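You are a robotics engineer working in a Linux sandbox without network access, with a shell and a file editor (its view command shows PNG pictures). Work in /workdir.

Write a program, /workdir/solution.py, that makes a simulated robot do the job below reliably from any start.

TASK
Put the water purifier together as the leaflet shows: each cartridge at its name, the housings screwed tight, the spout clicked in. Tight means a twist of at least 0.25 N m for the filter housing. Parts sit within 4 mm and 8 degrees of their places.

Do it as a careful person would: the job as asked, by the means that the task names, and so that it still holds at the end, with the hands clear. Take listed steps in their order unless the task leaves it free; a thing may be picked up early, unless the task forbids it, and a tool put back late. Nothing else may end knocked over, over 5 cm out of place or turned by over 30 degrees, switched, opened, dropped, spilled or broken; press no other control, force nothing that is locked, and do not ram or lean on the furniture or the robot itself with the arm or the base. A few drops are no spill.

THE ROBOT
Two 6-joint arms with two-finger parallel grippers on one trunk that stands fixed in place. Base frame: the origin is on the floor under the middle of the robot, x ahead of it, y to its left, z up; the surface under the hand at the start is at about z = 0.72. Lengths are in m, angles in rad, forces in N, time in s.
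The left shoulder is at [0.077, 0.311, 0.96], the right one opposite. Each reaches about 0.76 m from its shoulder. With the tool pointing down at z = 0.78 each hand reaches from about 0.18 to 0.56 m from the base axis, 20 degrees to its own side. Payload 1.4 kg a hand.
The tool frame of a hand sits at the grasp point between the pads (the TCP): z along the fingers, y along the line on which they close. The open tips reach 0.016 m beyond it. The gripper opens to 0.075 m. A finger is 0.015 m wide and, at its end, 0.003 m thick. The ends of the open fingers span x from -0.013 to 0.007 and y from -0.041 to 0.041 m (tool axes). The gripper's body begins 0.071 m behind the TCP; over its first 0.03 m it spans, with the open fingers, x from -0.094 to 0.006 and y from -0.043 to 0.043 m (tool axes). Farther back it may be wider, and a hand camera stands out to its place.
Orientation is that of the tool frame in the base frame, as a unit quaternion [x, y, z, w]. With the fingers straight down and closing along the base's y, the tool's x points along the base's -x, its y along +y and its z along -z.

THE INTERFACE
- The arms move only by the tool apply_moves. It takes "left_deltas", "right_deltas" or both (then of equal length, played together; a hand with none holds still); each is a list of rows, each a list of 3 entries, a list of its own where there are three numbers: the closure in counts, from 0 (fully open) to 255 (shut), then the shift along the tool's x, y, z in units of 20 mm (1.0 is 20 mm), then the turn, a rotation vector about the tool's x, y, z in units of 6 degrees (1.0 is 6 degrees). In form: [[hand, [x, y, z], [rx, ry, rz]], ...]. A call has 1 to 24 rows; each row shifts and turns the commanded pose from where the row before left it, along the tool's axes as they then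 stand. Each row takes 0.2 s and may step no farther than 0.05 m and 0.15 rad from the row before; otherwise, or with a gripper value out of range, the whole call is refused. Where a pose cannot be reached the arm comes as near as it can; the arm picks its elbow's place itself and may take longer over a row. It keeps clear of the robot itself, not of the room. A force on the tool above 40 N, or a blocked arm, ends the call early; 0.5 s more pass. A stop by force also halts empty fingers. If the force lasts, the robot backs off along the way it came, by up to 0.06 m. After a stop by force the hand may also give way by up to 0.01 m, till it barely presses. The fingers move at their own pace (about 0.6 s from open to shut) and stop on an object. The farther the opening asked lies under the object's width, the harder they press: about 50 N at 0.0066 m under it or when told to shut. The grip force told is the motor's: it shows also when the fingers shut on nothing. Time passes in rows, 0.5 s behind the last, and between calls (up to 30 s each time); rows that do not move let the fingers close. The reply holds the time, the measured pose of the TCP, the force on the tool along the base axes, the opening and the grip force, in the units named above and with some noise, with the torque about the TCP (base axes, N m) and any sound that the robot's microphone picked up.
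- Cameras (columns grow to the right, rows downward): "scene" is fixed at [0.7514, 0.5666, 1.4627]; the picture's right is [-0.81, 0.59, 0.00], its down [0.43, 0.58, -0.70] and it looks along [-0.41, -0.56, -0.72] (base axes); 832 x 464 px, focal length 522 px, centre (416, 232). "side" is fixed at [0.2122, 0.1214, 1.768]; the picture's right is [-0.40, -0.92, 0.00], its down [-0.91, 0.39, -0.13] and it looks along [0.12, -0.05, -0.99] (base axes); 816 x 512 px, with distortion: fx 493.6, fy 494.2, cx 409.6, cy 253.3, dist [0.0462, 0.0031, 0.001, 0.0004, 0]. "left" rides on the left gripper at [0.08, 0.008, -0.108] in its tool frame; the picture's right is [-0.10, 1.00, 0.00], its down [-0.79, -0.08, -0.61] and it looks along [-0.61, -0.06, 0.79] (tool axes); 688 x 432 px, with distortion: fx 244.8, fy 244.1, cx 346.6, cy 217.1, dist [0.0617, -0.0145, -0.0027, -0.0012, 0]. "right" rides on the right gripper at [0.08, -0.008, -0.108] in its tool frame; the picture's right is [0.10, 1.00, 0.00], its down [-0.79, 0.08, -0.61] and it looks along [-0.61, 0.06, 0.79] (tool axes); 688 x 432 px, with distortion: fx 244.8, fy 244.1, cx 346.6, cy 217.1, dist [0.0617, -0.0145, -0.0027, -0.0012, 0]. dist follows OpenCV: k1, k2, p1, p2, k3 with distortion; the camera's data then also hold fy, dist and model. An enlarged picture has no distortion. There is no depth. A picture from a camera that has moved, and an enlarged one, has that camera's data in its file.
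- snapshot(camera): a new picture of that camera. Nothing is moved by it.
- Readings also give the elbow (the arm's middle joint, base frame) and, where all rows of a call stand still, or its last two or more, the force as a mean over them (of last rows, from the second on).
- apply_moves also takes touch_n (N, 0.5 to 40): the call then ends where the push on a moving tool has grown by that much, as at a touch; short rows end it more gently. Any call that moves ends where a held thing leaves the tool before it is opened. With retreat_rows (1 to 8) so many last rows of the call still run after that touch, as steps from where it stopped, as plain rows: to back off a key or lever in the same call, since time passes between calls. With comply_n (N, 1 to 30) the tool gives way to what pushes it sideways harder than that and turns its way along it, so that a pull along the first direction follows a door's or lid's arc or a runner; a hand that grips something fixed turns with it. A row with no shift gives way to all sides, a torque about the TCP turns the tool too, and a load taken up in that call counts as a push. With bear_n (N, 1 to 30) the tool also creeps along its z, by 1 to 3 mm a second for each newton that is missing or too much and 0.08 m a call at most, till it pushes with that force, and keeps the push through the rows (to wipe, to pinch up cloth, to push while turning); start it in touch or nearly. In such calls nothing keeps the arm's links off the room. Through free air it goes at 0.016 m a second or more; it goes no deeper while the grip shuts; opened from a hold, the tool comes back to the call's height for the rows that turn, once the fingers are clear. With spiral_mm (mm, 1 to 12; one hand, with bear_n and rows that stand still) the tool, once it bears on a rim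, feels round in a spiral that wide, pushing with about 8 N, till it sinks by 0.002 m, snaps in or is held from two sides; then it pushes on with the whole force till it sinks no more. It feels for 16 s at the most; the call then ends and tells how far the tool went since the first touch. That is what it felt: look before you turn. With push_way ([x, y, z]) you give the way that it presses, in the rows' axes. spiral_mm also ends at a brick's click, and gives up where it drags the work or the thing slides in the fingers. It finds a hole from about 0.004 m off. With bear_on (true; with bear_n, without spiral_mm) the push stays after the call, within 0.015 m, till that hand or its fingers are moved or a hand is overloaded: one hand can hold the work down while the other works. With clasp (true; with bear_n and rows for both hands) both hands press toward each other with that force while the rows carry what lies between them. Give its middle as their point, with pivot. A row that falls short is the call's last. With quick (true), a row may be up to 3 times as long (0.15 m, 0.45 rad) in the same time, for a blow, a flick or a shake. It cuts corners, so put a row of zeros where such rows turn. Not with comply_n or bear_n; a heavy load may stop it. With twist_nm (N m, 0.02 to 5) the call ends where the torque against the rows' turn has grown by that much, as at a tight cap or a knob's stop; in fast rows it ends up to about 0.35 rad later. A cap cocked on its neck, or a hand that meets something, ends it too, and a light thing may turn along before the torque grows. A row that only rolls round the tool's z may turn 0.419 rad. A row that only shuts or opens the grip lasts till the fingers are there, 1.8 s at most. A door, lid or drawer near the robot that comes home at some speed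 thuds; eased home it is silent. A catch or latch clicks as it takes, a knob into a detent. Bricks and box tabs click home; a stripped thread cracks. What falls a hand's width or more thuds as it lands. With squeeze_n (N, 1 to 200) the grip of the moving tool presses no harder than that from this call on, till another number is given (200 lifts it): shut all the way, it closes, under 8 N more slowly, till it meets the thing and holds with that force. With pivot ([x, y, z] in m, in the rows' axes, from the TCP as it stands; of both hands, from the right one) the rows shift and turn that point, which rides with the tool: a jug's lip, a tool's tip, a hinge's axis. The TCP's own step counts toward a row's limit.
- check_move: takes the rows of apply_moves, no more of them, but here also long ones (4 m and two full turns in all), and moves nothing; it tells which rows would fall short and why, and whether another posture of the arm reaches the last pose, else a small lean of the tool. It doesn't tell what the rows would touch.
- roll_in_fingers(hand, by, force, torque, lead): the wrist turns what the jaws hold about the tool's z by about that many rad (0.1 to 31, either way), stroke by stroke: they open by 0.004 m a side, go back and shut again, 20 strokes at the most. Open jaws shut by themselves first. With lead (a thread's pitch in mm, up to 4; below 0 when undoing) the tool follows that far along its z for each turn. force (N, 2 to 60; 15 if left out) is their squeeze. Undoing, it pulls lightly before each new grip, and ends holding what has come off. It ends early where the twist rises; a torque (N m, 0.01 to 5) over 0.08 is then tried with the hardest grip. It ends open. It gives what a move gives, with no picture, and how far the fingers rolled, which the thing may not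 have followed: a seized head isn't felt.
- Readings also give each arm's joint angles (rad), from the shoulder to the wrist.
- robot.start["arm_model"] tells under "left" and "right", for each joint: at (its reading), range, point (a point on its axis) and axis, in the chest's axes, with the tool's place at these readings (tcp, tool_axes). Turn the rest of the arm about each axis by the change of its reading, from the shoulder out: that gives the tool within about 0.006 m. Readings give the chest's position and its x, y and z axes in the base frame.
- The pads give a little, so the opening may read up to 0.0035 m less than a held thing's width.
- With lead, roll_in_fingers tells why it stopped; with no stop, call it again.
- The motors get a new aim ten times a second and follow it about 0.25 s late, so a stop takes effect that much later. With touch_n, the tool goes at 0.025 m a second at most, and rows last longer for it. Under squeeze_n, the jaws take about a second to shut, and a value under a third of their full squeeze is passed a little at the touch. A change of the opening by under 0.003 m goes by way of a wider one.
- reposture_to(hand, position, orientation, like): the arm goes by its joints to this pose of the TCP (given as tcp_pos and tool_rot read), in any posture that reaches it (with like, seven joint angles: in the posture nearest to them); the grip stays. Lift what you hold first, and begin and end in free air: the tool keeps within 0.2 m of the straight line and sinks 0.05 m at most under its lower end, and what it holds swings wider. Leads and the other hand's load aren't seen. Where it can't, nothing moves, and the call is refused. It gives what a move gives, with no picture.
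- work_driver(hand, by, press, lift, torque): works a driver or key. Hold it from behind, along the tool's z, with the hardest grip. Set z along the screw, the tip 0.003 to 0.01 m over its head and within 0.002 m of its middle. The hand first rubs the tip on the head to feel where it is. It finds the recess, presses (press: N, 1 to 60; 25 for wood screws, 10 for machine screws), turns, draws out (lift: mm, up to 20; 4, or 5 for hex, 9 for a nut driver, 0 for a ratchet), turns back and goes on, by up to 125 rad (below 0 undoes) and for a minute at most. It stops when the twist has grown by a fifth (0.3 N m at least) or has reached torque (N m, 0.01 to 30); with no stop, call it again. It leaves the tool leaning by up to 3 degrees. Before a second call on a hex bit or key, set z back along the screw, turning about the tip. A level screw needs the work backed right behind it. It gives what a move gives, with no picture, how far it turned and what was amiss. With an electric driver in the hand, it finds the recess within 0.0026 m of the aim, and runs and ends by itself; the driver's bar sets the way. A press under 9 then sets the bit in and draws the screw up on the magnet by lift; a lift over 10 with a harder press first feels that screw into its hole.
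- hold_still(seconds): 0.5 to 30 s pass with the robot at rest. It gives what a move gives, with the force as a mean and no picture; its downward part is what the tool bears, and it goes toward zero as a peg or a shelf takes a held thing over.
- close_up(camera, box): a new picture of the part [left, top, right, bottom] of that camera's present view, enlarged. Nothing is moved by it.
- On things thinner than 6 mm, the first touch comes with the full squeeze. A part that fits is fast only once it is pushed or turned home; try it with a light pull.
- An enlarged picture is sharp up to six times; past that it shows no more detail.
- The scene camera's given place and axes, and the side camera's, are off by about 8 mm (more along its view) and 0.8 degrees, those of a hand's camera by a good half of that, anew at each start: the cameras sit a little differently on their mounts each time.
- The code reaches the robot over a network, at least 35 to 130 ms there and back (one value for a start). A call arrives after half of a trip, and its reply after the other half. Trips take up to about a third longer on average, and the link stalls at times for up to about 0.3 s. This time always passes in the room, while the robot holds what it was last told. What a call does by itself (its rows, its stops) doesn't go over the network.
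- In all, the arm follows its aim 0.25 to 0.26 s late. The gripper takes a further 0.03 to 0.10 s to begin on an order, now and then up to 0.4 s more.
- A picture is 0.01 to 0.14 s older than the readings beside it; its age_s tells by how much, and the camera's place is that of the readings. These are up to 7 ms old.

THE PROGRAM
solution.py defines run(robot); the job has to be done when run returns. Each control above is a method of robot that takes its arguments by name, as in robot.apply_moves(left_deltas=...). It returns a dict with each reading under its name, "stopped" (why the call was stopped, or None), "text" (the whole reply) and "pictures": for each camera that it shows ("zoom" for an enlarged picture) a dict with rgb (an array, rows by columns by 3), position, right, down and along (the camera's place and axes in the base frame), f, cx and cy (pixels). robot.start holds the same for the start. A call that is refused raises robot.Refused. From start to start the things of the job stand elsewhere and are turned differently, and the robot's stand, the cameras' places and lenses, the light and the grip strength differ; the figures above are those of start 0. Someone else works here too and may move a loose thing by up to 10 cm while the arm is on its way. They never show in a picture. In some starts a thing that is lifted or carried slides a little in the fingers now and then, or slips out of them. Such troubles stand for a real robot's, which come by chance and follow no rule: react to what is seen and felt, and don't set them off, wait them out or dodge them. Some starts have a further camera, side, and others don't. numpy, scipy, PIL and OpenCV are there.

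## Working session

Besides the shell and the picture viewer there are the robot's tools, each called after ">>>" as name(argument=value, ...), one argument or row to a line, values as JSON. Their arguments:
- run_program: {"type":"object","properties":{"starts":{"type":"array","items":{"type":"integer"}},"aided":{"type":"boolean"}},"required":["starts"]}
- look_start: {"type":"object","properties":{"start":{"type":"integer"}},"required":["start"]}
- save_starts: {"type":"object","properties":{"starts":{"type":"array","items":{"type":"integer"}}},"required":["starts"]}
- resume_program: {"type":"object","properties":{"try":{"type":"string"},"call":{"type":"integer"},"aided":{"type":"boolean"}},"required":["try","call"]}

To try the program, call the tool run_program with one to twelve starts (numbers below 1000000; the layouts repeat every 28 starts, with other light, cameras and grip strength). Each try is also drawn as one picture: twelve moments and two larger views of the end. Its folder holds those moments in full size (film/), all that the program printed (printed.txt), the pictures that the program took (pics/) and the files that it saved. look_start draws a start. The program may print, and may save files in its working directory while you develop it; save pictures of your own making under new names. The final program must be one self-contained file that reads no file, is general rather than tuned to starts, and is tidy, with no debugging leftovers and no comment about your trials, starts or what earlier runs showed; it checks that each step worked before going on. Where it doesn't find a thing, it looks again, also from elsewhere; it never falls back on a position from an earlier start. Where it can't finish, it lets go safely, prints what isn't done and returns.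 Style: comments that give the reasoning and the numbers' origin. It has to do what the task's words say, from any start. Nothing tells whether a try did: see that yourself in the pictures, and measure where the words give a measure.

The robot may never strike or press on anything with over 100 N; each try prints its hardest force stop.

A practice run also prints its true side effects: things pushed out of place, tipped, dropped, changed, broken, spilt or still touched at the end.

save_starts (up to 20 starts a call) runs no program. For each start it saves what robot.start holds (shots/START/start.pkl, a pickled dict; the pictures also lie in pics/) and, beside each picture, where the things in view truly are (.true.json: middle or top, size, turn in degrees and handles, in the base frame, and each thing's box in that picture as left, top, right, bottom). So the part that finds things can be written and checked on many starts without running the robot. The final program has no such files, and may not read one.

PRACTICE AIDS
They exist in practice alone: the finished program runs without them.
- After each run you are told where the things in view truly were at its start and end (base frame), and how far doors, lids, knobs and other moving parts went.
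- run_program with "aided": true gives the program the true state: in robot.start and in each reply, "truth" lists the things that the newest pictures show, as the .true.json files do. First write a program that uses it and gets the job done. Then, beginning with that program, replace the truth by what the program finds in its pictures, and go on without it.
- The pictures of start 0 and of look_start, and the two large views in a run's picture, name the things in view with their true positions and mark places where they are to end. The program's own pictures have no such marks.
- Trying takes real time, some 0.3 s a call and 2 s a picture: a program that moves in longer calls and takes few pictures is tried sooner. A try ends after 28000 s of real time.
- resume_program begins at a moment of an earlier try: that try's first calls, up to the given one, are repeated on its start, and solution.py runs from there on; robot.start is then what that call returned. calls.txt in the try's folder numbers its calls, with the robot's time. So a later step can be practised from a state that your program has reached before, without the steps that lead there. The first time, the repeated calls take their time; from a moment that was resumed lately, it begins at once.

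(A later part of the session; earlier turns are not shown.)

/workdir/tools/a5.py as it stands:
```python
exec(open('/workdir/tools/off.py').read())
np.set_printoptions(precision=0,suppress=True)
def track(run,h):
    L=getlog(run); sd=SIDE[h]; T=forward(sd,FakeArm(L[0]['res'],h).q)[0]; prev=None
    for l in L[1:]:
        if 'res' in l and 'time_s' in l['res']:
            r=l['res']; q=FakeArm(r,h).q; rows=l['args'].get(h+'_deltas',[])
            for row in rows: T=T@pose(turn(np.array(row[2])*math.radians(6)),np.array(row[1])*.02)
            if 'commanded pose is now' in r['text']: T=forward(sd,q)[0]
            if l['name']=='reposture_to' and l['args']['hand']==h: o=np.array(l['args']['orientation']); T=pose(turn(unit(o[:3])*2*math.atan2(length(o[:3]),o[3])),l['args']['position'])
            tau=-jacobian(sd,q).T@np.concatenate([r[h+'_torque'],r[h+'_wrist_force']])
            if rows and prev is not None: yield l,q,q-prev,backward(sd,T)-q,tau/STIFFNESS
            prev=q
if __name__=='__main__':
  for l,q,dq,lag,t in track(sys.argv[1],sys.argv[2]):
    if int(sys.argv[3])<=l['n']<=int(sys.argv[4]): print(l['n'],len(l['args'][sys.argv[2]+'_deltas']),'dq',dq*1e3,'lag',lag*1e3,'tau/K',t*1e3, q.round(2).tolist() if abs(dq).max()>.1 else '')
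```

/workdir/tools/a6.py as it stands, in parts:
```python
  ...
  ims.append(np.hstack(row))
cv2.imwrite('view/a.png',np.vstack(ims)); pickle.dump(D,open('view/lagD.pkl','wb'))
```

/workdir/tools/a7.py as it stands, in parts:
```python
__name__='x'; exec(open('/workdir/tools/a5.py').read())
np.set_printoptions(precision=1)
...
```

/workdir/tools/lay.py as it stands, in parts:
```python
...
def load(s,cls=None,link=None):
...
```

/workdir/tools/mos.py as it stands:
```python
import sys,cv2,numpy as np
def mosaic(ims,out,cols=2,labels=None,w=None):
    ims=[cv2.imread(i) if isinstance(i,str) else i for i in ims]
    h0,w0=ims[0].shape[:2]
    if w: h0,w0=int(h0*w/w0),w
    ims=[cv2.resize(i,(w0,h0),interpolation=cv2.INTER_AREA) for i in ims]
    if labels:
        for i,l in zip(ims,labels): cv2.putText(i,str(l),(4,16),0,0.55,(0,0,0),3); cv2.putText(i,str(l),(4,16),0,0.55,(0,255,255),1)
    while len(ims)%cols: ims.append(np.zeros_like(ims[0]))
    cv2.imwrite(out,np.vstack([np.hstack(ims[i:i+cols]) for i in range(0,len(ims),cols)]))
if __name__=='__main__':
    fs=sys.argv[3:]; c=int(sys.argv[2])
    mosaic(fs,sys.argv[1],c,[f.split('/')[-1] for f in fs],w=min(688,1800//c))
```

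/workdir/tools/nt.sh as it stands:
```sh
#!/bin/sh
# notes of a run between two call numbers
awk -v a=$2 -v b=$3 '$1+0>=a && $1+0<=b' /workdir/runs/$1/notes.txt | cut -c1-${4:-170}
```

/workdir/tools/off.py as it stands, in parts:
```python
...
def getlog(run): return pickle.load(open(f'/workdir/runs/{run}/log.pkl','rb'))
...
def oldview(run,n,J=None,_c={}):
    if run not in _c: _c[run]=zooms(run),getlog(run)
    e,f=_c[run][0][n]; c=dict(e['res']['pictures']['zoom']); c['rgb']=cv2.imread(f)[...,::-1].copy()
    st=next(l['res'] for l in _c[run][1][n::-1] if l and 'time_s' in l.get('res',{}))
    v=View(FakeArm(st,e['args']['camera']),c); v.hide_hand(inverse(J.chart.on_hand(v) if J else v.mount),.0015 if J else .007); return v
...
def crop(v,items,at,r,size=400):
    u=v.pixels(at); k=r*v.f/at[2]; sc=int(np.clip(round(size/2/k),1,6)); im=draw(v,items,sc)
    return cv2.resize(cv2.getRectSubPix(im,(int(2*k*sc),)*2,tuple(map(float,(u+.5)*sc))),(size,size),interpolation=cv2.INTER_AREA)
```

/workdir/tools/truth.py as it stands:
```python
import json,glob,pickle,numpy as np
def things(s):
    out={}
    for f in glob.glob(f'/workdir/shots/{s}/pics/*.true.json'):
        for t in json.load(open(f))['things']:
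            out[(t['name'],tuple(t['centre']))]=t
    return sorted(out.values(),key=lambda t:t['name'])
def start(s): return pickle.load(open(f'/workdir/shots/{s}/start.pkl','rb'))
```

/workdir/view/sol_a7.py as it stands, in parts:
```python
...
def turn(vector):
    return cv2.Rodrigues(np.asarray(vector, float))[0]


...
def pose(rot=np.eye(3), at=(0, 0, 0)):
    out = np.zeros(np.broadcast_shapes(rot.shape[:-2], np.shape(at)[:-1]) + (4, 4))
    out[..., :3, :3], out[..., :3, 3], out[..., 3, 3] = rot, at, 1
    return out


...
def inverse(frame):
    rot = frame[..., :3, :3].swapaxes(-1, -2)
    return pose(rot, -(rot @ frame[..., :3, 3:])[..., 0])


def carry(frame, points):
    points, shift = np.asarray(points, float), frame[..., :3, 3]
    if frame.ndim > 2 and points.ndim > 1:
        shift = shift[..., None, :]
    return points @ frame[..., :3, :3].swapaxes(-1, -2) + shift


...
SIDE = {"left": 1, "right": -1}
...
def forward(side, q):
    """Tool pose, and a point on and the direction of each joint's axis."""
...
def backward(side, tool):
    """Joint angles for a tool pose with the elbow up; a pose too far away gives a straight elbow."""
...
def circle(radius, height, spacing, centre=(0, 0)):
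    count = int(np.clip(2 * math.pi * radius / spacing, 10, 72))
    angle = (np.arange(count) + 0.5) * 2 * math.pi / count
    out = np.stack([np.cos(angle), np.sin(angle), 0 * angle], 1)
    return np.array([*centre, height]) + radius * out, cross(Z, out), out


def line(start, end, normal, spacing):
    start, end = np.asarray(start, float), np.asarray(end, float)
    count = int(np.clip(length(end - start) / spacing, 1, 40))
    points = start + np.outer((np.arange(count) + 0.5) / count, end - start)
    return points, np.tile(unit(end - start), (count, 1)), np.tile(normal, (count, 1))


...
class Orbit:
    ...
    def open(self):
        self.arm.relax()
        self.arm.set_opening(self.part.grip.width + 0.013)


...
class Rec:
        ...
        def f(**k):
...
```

```bash
cd /workdir; export OMP_NUM_THREADS=1; tools/nt.sh 026_start5 245 292 150 | grep "settle\|ALIGN"; python3 tools/a5.py 026_start5 left 246 290 | cut -c1-110 | sed 's/tau.*//'
```

```text
256 settle [1.1 0.3 5. ] -> [ 1.5  3.1 -0.5] [-0.219  0.232  0.242] 8
257 ALIGN end plug [-0.4  1.   1.6] [0.817 0.804] 2
265 settle [-0.4  1.  -1.4] -> [ 1.   0.8 -1.3] [-0.018  0.013  0.02 ] 8
266 ALIGN end plug [1.9 2.3 1.7] [-0.076 -0.362] 2
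274 settle [ 1.9  2.3 -1.3] -> [2.1 1.8 1.9] [-0.048 -0.332  0.272] 8
275 ALIGN end plug [1.8 1.3 5.3] [-0.682  0.172] 2
281 settle [1.8 1.3 2.3] -> [ 0.7  1.2 -0.2] [-0.115  0.121  0.113] 6
282 ALIGN end plug [0.3 0.8 3.4] [-0.138  0.298] 2
288 settle [0.304 0.805 0.366] -> [0.222 0.054 0.425] [-0.314  0.216 -0.062] 6
289 ALIGN end plug [-0.1  0.5  3.3] [0.154 0.229] 2
246 18 dq [  943.   910. -1792.   892.   -23.   -33.] lag [ 10.  35. -29.  27.  20.  17.] 
248 6 dq [  6.  22.  30. -33.  11.   3.] lag [ 12.  30.   7. -18.  21.  17.] 
249 2 dq [ -3.   6. -17.  15.  -2.  -1.] lag [  4.  -9.  10. -13.   3.   0.] 
250 2 dq [ -1.   0. -17.  -9.   2.  -0.] lag [ 2. -4. 19.  3.  0. -1.] 
251 5 dq [-0.  7. 26. -1.  0. -0.] lag [ 2. 17. 14.  4.  0. -1.] 
252 2 dq [-0. -1. -6.  0. -2.  0.] lag [ 2. -7.  4. -2.  0. -1.] 
253 2 dq [-1. -0. 12.  0.  3. -0.] lag [  3.  -7. -13.  -1.  -1.  -1.] 
254 2 dq [ -1.   1.   0. -14.  -5.   0.] lag [ 2. -9. -3. 10.  3. -1.] 
255 2 dq [-0. -1.  0. 14.  0.  0.] lag [  1.  -8.  -2. -12.   0.  -1.] 
256 2 dq [-0. -0. -0. -4.  0. -0.] lag [ 1. -8. -2. -0.  0. -1.] 
258 2 dq [-0.  0. -5.  0. -2. -0.] lag [ 1. -9.  3. -3.  1. -1.] 
259 2 dq [-0. -0. -0. 11. -1. -0.] lag [  1.  -9.  -2. -11.   1.  -1.] 
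260 2 dq [  1.  -0.  -0. -14.  -0.   0.] lag [ 1. -8. -2.  8.  1. -1.] 
261 2 dq [-0.  0. -3. 10.  0. -0.] lag [ 1. -9.  1. -9.  0. -1.] 
262 2 dq [ 0. -0. -5.  1. -0.  0.] lag [ 1. -8.  2. -3.  0. -1.] 
263 5 dq [  8.   0.  14. -14.  24.  -0.] lag [ 10.  -9.  13. -18.  18.  -1.] 
264 2 dq [-2. -0. -0.  2. -2.  0.] lag [ 3. -8. -2. -2.  1. -1.] 
265 2 dq [-1. -0. -0.  0.  0. -0.] lag [ 2. -8. -2. -1.  0. -1.] 
267 2 dq [ -1.  -0.  -0.  -0. -10.   0.] lag [ 3. -8. -2. -1.  5. -1.] 
268 2 dq [ -1.   1. -13.  12.  -4.   0.] lag [  2.  -9.  11. -13.   2.  -1.] 
269 5 dq [  5.  -1.  10. -13.   9.   1.] lag [  8. -43.  38. -35.  19.  19.] 
270 2 dq [-1.  1. 15. -4.  4. -1.] lag [  3. -10. -17.   4.  -2.   0.] 
271 2 dq [-2. -4.  1. -9. -4.  5.] lag [  3. -10.  -0.   3.   3.  -3.] 
272 2 dq [-0. -2. -0. 10.  0. -0.] lag [  1. -11.   0. -11.   0.  -1.] 
273 2 dq [  0. -12.  10. -15.   0.  -0.] lag [  1.  -0. -10.   9.   0.  -1.] 
274 2 dq [ 1. -0. -1.  5.  4.  0.] lag [ 0. -8. -1. -5. -2. -1.] 
276 2 dq [ -2.  10. -35.  15.  -4.   3.] lag [  3. -14.  28. -13.   2.  -2.] 
277 5 dq [  1.  -1.  29. -15.   2.   0.] lag [  2. -13.  11. -19.   0.  -2.] 
278 2 dq [ 0.  1. -4.  5. -2.  0.] lag [ 1. -9.  1. -6. -0. -1.] 
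279 2 dq [-1. -0. -0.  5. -0.  0.] lag [ 2. -8. -3. -6. -1. -1.] 
280 2 dq [-0.  0. -0. -2. -5. -0.] lag [ 2. -9. -3. -2.  4. -1.] 
281 2 dq [0. 0. 0. 0. 2. 0.] lag [ 1. -9. -3. -3. -1. -1.] 
283 2 dq [-1. -0. -1. -0. -6. -0.] lag [ 2. -8. -2. -3.  4. -1.] 
284 2 dq [ 1. -0. -6.  7.  4.  0.] lag [ 0. -8.  3. -9. -3. -1.] 
285 2 dq [ 1.  0. -0. -0.  5.  0.] lag [ 0. -6. -3. -3. -2. -1.] 
286 2 dq [-1.  5. -3.  0. -0.  0.] lag [  2. -11.   0.  -3.   0.  -1.] 
287 2 dq [-0.  0. -0. -0. -9. -0.] lag [ 2. -9. -3. -2.  6. -1.] 
288 2 dq [ 0. -0. -0. -0.  2.  0.] lag [ 1. -8. -3. -3. -1. -1.] 
290 6 dq [  4.  -2.  48. -52.   2.  -0.] lag [  8. -40.  31. -33.  22.   0.] 
```

```bash
cd /workdir; export OMP_NUM_THREADS=1; cat > tools/a8.py <<'E'
__name__='x'; exec(open('/workdir/tools/a5.py').read())
def plot(sets,xr,yr,title):
    im=np.full((230,340,3),255,np.uint8); f=lambda x,y:(int((x-xr[0])/(xr[1]-xr[0])*340),int(230-(y-yr[0])/(yr[1]-yr[0])*230))
    for y in range(-20,21,5): cv2.line(im,f(xr[0],y),f(xr[1],y),(200,)*3 if y else (0,0,0))
    for x in range(-80,81,20): cv2.line(im,f(x,yr[0]),f(x,yr[1]),(200,)*3 if x else (0,0,0))
    for x,y,c in sets:
        for a,b in zip(x,y): cv2.circle(im,f(a,b),2,c,-1)
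    cv2.putText(im,title,(3,12),0,.4,(0,0,0)); cv2.rectangle(im,(0,0),(339,229),(0,0,0)); return im
ims=[];D={}
for run in sys.argv[1:]:
  stop=min([l['n'] for l in getlog(run) if l.get('res',{}).get('stopped')]+[9999])
  for h in SIDE:
    R=[];sd=SIDE[h]
    for l,q,dq,lag,t in track(run,h):
        if l['args'].get('quick') and l['n']<stop:
            r=l['args'][h+'_deltas'][1]; T=forward(sd,q+lag)[0]@inverse(pose(turn(np.array(r[2])*math.radians(6)),np.array(r[1])*.02))
            R.append(np.concatenate([backward(sd,T)-(q-dq),dq,lag+dq,q]))
    D[run,h]=np.array(R)
  ims.append(np.hstack([plot([(R[:,j]*1e3,R[:,6+j]*1e3,c) for R,c in ((D[run,'left'],(255,0,0)),(D[run,'right'],(0,0,255)))],(-85,85),(-22,22),f'{run} j{j}') for j in (1,2,3,4)]))
cv2.imwrite('view/a.png',np.vstack(ims)); pickle.dump(D,open('view/pulseD.pkl','wb'))
E
python3 tools/a8.py 026_start0 026_start11 026_start5 026_start6
```

```text
(no output)
```

View /workdir/view/a.png

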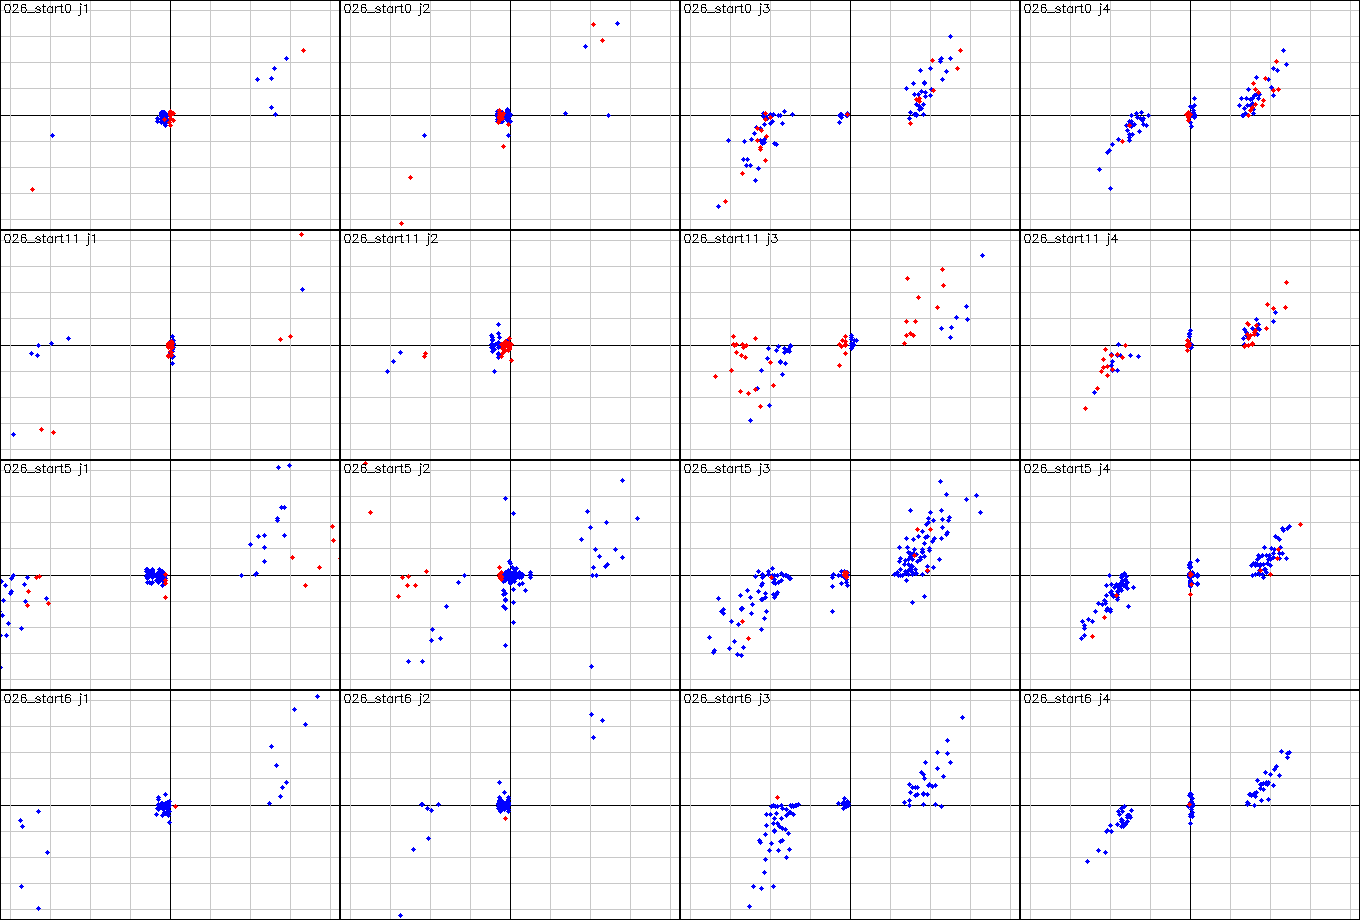

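```bash
cd /workdir; tools/nt.sh 026_start5 734 835 130 | grep -v "surprise\|observe\|gripped\|examine"; tools/nt.sh 026_start6 355 425 130 | grep -v "surprise\|observe\|gripped\|examine"
```

```text
734 held housing (0.88 195 [ 1.  -0.2 -1.7  0.2  0.1 -0.3])
734 ALIGN housing [ 0.2 -0.   3.1] [-0.18  -0.418] 2
735 PUSH housing 0.01 [ 2.   0.4 -3.3] [0.1 0.1 9.7]
739 SITS housing [-0.5 -0.2 -1.3] [-0.702 -0.128]
739 wall 2616 robot 2265
739 ===== tighten the housing at neck 2 1449
739 ORBIT left 0 0 [300.  70. 290.] 0.9559
739 travel left 1 2 1 [0.408 0.026 0.934]
743 settle [ 0.817 -0.426  0.85 ] -> [ 0.817 -0.426  0.85 ] [-0.077 -0.269  0.041] 0
747 STOPPED apply_moves stopped in row 4 (left hand): the torque grew by the amount asked; the commanded pose is now the measured 
749 STROKE 30 True
753 TIGHT? 0.04 0.01018 0.07 [ 0.01 -0.06 -0.01] 0.05
754 TIGHT? 0.06 -0.1833 0.07 [0.01 0.02 0.07] 0.05
755 TIGHT? 0.08 -1.383 0.07 [0.   0.03 0.1 ] 0.0499
756 TIGHT? 0.1 -2.556 0.07 [-0.02  0.06  0.09] 0.0499
757 TIGHT? 0.12 -3.357 0.07 [0.08 0.42 0.09] 0.0499
758 TIGHT? 0.14 -4.442 0.07 [0.   0.27 0.08] 0.0499
763 turn 223.4 [-0.13 -0.21  0.11] [-6.4  4.2 -0.3] 0.0503
764 turn 148.3 [-0.06 -0.13  0.11] [ 5.5 -4.7  2.6] 0.0503
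765 turn 73.18 [-0.27 -0.23  0.1 ] [ 3.3 -3.9  1.4] 0.0502
767 STROKE 256.8 False
773 STOPPED apply_moves stopped in row 15 (left hand): the torque grew by the amount asked; the commanded pose is now the measured
775 STROKE 315.6 True
779 TIGHT? 0.04 -0.03314 0.08 [ 0.01 -0.06 -0.02] 0.05
780 TIGHT? 0.06 0.07733 0.08 [-0.03 -0.16  0.11] 0.05
781 TIGHT? 0.08 -0.8265 0.08 [-0.08 -0.06  0.07] 0.05
782 TIGHT? 0.1 -1.963 0.08 [-0.01  0.09  0.08] 0.05
783 TIGHT? 0.12 -3.22 0.08 [-0.09 -0.08  0.13] 0.05
784 TIGHT? 0.14 -4.293 0.08 [0.03 0.15 0.08] 0.05
789 STOPPED apply_moves stopped in row 5 (left hand): the torque grew by the amount asked; the commanded pose is now the measured 
791 STROKE 345.6 True
795 TIGHT? 0.04 -0.5855 0.11 [ 0.02 -0.07  0.04] 0.0501
796 TIGHT? 0.06 -0.6448 0.11 [-0.04  0.06  0.08] 0.0501
797 TIGHT? 0.08 -1.956 0.11 [0.1  0.29 0.12] 0.0501
798 TIGHT? 0.1 -3.03 0.11 [-0.04  0.2   0.06] 0.0501
799 TIGHT? 0.12 -4.238 0.11 [-0.05  0.21  0.08] 0.0501
800 TIGHT? 0.14 -5.028 0.11 [-0.03  0.19  0.12] 0.0501
805 turn 222.2 [0.23 0.12 0.06] [-5.9  3.2  0.4] 0.0503
806 turn 147.1 [ 0.04 -0.3   0.07] [ 4.9 -4.3  3.8] 0.0498
807 turn 72.23 [-0.04  0.06  0.13] [ 4.8 -5.1  1.8] 0.0498
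809 STROKE 573.3 False
815 STOPPED apply_moves stopped in row 5 (left hand): the torque grew by the amount asked; the commanded pose is now the measured 
817 STROKE 603.3 True
821 TIGHT? 0.04 -0.1389 0.05 [-0.02 -0.21  0.04] 0.0502
822 TIGHT? 0.06 0.06758 0.05 [ 0.   -0.21  0.12] 0.0502
823 TIGHT? 0.08 -0.8854 0.05 [0.   0.1  0.11] 0.0502
824 TIGHT? 0.1 -1.687 0.05 [0.08 0.27 0.12] 0.0502
825 TIGHT? 0.12 -3.036 0.05 [0.21 0.46 0.05] 0.0502
826 TIGHT? 0.14 -4.424 0.05 [0.03 0.22 0.12] 0.0502
831 STOPPED apply_moves stopped in row 8 (left hand): the torque grew by the amount asked; the commanded pose is now the measured 
833 STROKE 633.3 True
358 settle [-0.979 -0.755  0.424] -> [-0.5 -0.8  1.2] [ 0.026  0.059 -0.039] 1
363 turn 147.1 [-0.15  0.22  0.13] [7.1 4.8 3.4] 0.0503
364 turn 73.9 [-0.28  0.07  0.12] [-5.1 -3.5  2.5] 0.0503
365 turn 0.5057 [-0.27  0.43  0.13] [-4.9 -4.5  2.4] 0.0503
367 STROKE 219.5 False
372 turn 146.8 [-0.03  0.19  0.08] [7.9 6.1 3.8] 0.0507
373 turn 73.74 [-0.21 -0.03  0.11] [-6.1 -5.7  1.2] 0.0507
374 turn 0.6281 [-0.12  0.37  0.09] [-5.2 -5.7  1.3] 0.0507
376 STROKE 438.9 False
381 turn 146.8 [0.01 0.26 0.09] [8.4 5.7 3.6] 0.0509
382 turn 73.87 [-0.32  0.03  0.11] [-4.3 -3.8  2.3] 0.0509
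383 turn 0.5104 [-0.17  0.38  0.13] [-4.2 -3.6  2.3] 0.0509
385 STROKE 658.4 False
390 turn 147 [-0.03  0.25  0.13] [ 3.3  0.5 -0.2] 0.0511
391 turn 73.69 [-0.24 -0.06  0.1 ] [-5.7 -4.1  3.2] 0.0511
392 turn 0.6239 [-0.27  0.41  0.1 ] [-1.4 -2.8  2.5] 0.0511
394 STROKE 877.7 False
399 turn 176.5 [-0.09  0.35  0.11] [4.5 0.9 0.7] 0.0504
400 turn 132.5 [-0.2   0.09  0.09] [6.5 5.1 1.8] 0.0504
401 turn 88.35 [-0.34  0.01  0.1 ] [-2.3 -0.9  3.4] 0.0504
402 turn 44.49 [-0.62  0.43  0.1 ] [-0.9 -0.2  4.3] 0.0504
403 STOPPED apply_moves stopped in row 20 (right hand): the torque grew by the amount asked; the commanded pose is now the measure
405 STROKE 1091 True
410 TIGHT? 0.04 -0.1524 0.09 [-0.16  0.32  0.33] 0.0505
411 TIGHT? 0.06 -0.309 0.09 [-0.12  0.26  0.6 ] 0.0505
416 SITS housing [-0.1  0.3 -1.6] [-0.078  0.478]
416 wall 1612 robot 1445
416 ===== fit the housing at neck 2 824.9
416 PLAN housing 0.3812 left 20 True [0.462 0.082 0.76 ] 1 0
416 travel right 1 1 1 [ 0.3 -0.4  1. ]
417 travel left 1 1 1 [ 0.226 -0.157  0.886]
```

```bash
cd /workdir; tools/nt.sh 026_start5 388 520 150 | grep -v "surprise\|observe" | grep -v "examine .*\(ring\|cartridge\|housing\|spout\)" | head -70; ls runs/026_start5/fit_0[34]* | tr '\n' ' ' | sed 's/runs.026_start5.//g'
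```

```text
388 held end plug (0.7 46 [ 3.6  0.7 -5.1  0.3 -0.4 -0.5])
388 ALIGN end plug [-1.2  0.9  3.3] [0.983 0.426] 2
390 settle [-1.2  0.9  0.3] -> [-0.523 -0.265  0.595] [-0.286  0.93  -0.082] 2
391 held end plug (0.75 51 [-5.6  1.9 10.   0.1  0.3  0.4])
391 ALIGN end plug [-0.   0.3  3.4] [0.541 0.141] 2
392 PUSH end plug 0.008 [ 0.  -1.4 -5.9] [ 2.3 -0.5  0.9]
393 PUSH end plug 0.0125 [  0.2  -0.6 -11.4] [-1.1  0.4  2.2]
397 examine end plug ((0 0 0 142)) 1 [0.41  0.03  0.854] [ 0. -0.  1.]
397 travel left 1 1 1 [0.3 0.4 1. ]
398 travel right 1 1 1 [ 0.3 -0.   1. ]
401 examine end plug ((0.3122 1 0 142)) 2 [0.41  0.03  0.854] [ 0. -0.  1.]
401 travel right 1 1 1 [ 0.3 -0.4  1. ]
403 travel left 1 1 1 [0.3 0.  1. ]
406 examine end plug ((0.4971 2 0 142)) 3 [0.41  0.03  0.854] [ 0. -0.  1.]
406 TROUBLE the end plug is not to be seen
406 travel left 1 1 1 [0.3 0.4 1. ]
426 leaflet 0.7295 [0.656 0.088 0.72 ] -1.518
426 candidate housing (1.49 1.489 1.406 0.7178)
426 candidate housing (1.489 1.406 0.6936)
426 candidate housing (1.406)
426 leaflet 0.7306 [0.656 0.088 0.72 ] -1.518
426 candidate end plug (0.9703 0.7072 0.691 0.6305)
426 examine end plug ((0.204 1 0 0) (0.3882 2 180 180) (0.3506 2 117 -120) (0.1724 1 117 -150)) 4 [ 0.436 -0.572  0.738] [0. 0. 1.]
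426 travel right 1 1 1 [ 0.3 -0.6  1. ]
428 examine end plug ((0.08142 1 0 0) (0.07149 1 53 -120) (0.08022 1 53 60) (0.06881 1 117 -150)) 5 [ 0.436 -0.572  0.738] [0. 0. 1.]
428 candidate end plug (0.7072 0.691 0.6305)
428 examine end plug ((0 0 0 0) (0.5487 2 117 180) (0 0 180 180) (0.4531 2 117 -90)) 3 [ 0.444 -0.62   0.738] [0. 0. 1.]
428 travel right 1 1 1 [ 0.3 -0.6  1. ]
431 examine end plug ((0 0 0 0) (0.1753 2 117 -90) (0.2897 3 53 -60) (0.2133 2 117 -150)) 4 [ 0.444 -0.62   0.738] [0. 0. 1.]
431 candidate end plug (0.691 0.6305)
431 examine end plug ((0.9677 5 0 0) (0.5254 3 180 180) (0.7149 4 53 90) (0.5252 3 53 -120)) 5 [0.588 0.096 0.738] [0. 0. 1.]
431 candidate end plug (0.6305)
431 examine end plug ((0.1892 1 0 0) (0.3938 2 117 -30) (0.2026 1 180 180) (0.3773 2 117 -60)) 4 [ 0.44  -0.596  0.738] [0. 0. 1.]
431 travel right 1 1 1 [ 0.4 -0.5  1. ]
433 examine end plug ((0.0764 1 0 0) (0.1443 2 53 -120) (0 0 117 90) (0.0818 1 180 180)) 5 [ 0.44  -0.596  0.738] [0. 0. 1.]
433 candidate spout (1.201 1.012 0.9348 0.9305)
433 travel right 1 1 1 [ 0.4 -0.4  1. ]
436 travel right 1 1 1 [ 0.3 -0.4  1. ]
455 leaflet 0.7832 [0.656 0.088 0.72 ] -1.518
455 leaflet 0.7832 [0.656 0.088 0.72 ] -1.518
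455 candidate end plug (0.9163 0.8584 0.8337 0.6955)
455 examine end plug ((0.1241 1 0 0) (0.2828 2 53 -120) (0.6225 4 117 -150) (0.1258 1 180 180)) 5 [ 0.444 -0.62   0.738] [0. 0. 1.]
455 travel right 1 1 1 [ 0.3 -0.6  1. ]
457 examine end plug ((0 0 0 0) (0.07658 1 117 45) (0 0 53 -150) (0 0 180 180)) 5 [ 0.444 -0.62   0.738] [0. 0. 1.]
457 candidate end plug (0.8584 0.8337 0.6955 0.6491)
457 examine end plug ((0.1607 1 0 0) (0.2759 2 117 -150) (0.3211 2 180 180) (0 0 117 -120)) 5 [ 0.436 -0.572  0.738] [0. 0. 1.]
457 travel right 1 1 1 [ 0.4 -0.5  1. ]
459 examine end plug ((0.09099 1 0 0) (0.1525 2 53 -120) (0.09099 1 53 -150) (0.09099 1 53 60)) 5 [ 0.436 -0.572  0.738] [0. 0. 1.]
459 candidate end plug (0.8337 0.6955 0.6491)
459 examine end plug ((0.1543 1 0 0) (0.145 1 117 90) (0.1353 1 117 60) (0.4731 3 180 180)) 5 [ 0.452 -0.556  0.738] [0. 0. 1.]
459 travel right 1 1 1 [ 0.4 -0.5  1. ]
461 examine end plug ((0.08514 1 0 0) (0.07997 1 117 90) (0.1581 2 53 -30) (0.2419 3 53 -150)) 5 [ 0.452 -0.556  0.738] [0. 0. 1.]
461 candidate end plug (0.6955 0.6491)
461 examine end plug ((0 0 0 0) (0.1523 1 180 180) (0.1447 1 53 60) (0.1608 1 117 90)) 5 [ 0.484 -0.58   0.738] [0. 0. 1.]
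461 travel right 1 1 1 [ 0.4 -0.5  1. ]
464 examine end plug ((0 0 0 0) (0.07433 1 53 60) (0 0 53 -60) (0 0 53 -30)) 5 [ 0.484 -0.58   0.738] [0. 0. 1.]
464 travel right 1 1 1 [ 0.3 -0.4  1. ]
483 leaflet 0.7989 [0.656 0.088 0.72 ] -1.518
483 leaflet 0.7989 [0.656 0.088 0.72 ] -1.518
483 candidate end plug (0.9352 0.8703 0.828 0.7364)
483 examine end plug ((0.1484 1 0 0) (0.5872 4 180 180) (0.2552 2 117 90) (0.3065 2 117 180)) 5 [ 0.436 -0.572  0.738] [0. 0. 1.]
483 travel right 1 1 1 [ 0.4 -0.5  1. ]
485 examine end plug ((0.08689 1 0 0) (0 0 53 -150) (0.07323 1 117 90) (0.2608 3 180 180)) 5 [ 0.436 -0.572  0.738] [0. 0. 1.]
485 candidate end plug (0.8703 0.828 0.7364 0.6261)
485 examine end plug ((0 0 0 0) (0.1609 1 117 -30) (0.1303 1 53 60) (0.4938 3 117 90)) 5 [ 0.452 -0.556  0.738] [0. 0. 1.]
485 travel right 1 1 1 [ 0.4 -0.5  1. ]
488 examine end plug ((0 0 0 0) (0.08703 1 117 -30) (0.2671 3 117 90) (0 0 53 -60)) 5 [ 0.452 -0.556  0.738] [0. 0. 1.]
488 candidate end plug (0.828 0.7364 0.6261)
488 examine end plug ((0.3447 2 0 0) (0.2921 2 53 -150) (0 0 180 180) (0.3095 2 53 -60)) 5 [ 0.484 -0.584  0.738] [0. 0. 1.]
488 travel right 1 1 1 [ 0.4 -0.5  1. ]
fit_0304.jpg fit_0310.jpg fit_0312.jpg fit_0320.jpg fit_0328.jpg fit_0333.jpg fit_0336.jpg fit_0360.jpg fit_0362.jpg fit_0365.jpg fit_0371.jpg fit_0379.jpg fit_0388.jpg fit_0391.jpg fit_0397.jpg fit_0401.jpg fit_0406.jpg fit_0426.jpg fit_0428.jpg fit_0431.jpg fit_0433.jpg fit_0436.jpg fit_0455.jpg fit_0457.jpg fit_0459.jpg fit_0461.jpg fit_0464.jpg fit_0483.jpg fit_0485.jpg fit_0488.jpg fit_0490.jpg fit_0492.jpg fit_0495.jpg fit_0497.jpg 
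```

```bash
cd /workdir; tools/nt.sh 026_start5 495 503 150 | grep -v surprise | grep -v "observe end plug None"| tail -12;  tools/nt.sh 026_start5 397 406 150 | grep observe; python3 tools/mos.py view/a.png 2 runs/026_start5/fit_0391.jpg runs/026_start5/fit_0397.jpg runs/026_start5/fit_0401.jpg runs/026_start5/fit_0406.jpg runs/026_start5/fit_0320.jpg runs/026_start5/fit_0328.jpg
```

```text
495 observe base (0.78 240)
495 observe end plug (1 72)
495 examine end plug ((0.9997 1 0 142)) 1 [0.41  0.03  0.854] [ 0. -0.  1.]
495 SITS end plug [0.8 0.5 1.9] [-1.2 -0.6]
495 wall 1604 robot 1320
495 ===== fit the end plug at neck 3 928.3
495 PLAN end plug 0.6423 left 30 True [0.343 0.081 0.84 ] 1 0
495 travel left 1 5 5 [0.568 0.104 0.781]
497 examine end plug ((0 0 117 -150) (0 0 180 180) (0 0 117 120) (0 0 53 120)) 1 [0.589 0.095 0.737] [0.799 0.    0.602]
497 observe end plug (0.93 94)
497 examine end plug ((0.9305 1 0 8)) 1 [0.589 0.095 0.732] [-0.001  0.003  1.   ]
497 observe end plug (0.92 91)
397 observe base (0.97 70)
397 observe end plug None
401 observe base (0.84 198)
401 observe end plug None
401 observe end plug (0.86 71)
406 observe base (0.71 171)
406 observe end plug None
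406 observe end plug (1 72)
406 observe end plug (0.81 67)
```

View /workdir/view/a.png

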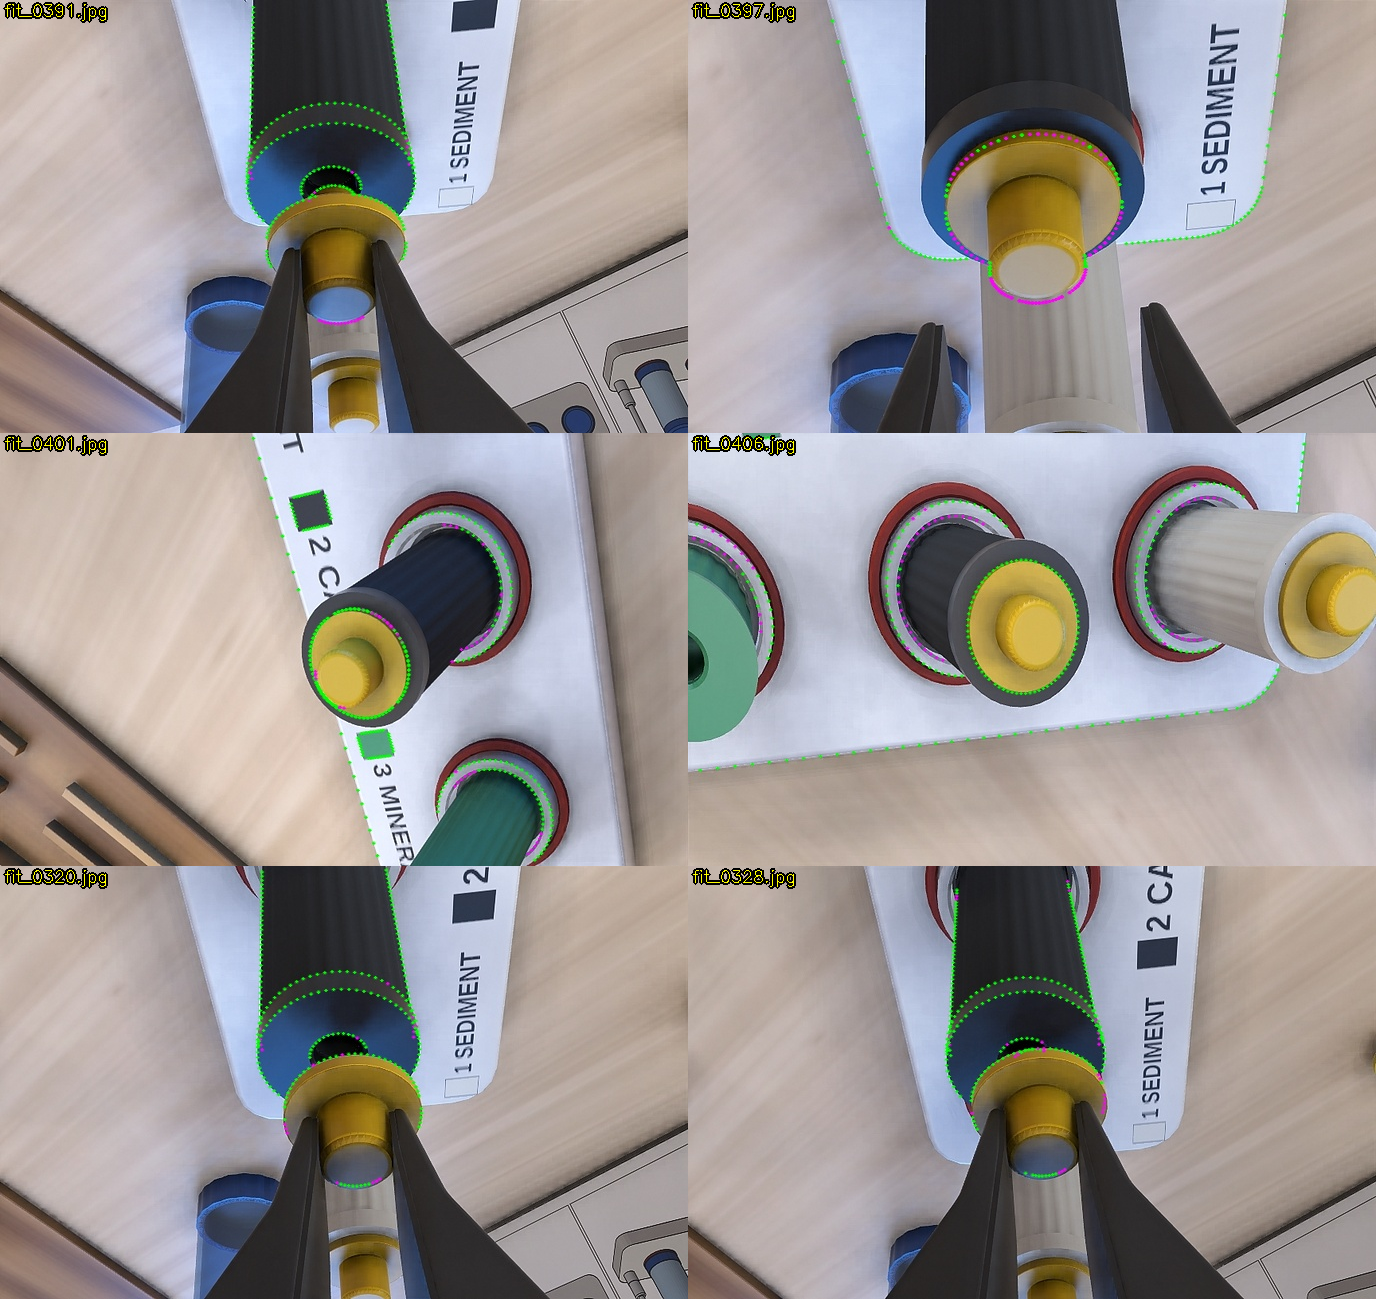

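```bash
cd /workdir; export OMP_NUM_THREADS=1; cat > tools/a9.py <<'E'
exec(open('/workdir/tools/off.py').read())
ims=[]
for run,ns in (('026_start6',(847,857,859)),('026_start5',(1431,1455,1543))):
    F=pickle.load(open(f'runs/{run}/fits.pkl','rb'))
    for n,t,at in F:
        if n in ns and 'held' in t:
            v=oldview(run,n); ims.append(crop(v,[],carry(at,Z*.03),.035,440))
cv2.imwrite('view/a.png',np.vstack([np.hstack(ims[:3]),np.hstack(ims[3:6])]))
E
python3 tools/a9.py; grep -l "spout" runs/01[5-9]*/printed.txt runs/02[0-2]*/printed.txt runs/0[12]*/notes.txt 2>/dev/null | head -20; tools/nt.sh 026_start5 1405 1432 150 | grep PLAN
```

```text
runs/015_start10/notes.txt
runs/019_start0/notes.txt
runs/019_start10/notes.txt
runs/019_start11/notes.txt
runs/019_start6/notes.txt
runs/019_start7/notes.txt
runs/019_start8/notes.txt
runs/021_start0/notes.txt
runs/021_start11/notes.txt
runs/021_start6/notes.txt
runs/021_start8/notes.txt
runs/023_start0/notes.txt
runs/023_start11/notes.txt
runs/023_start6/notes.txt
runs/023_start7/notes.txt
runs/024_start0/notes.txt
runs/024_start11/notes.txt
runs/024_start6/notes.txt
runs/024_start7/notes.txt
runs/025_start30/notes.txt
1412 PLAN spout 2.378 right 25 True [0.287 0.094 0.753] 1 0
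```

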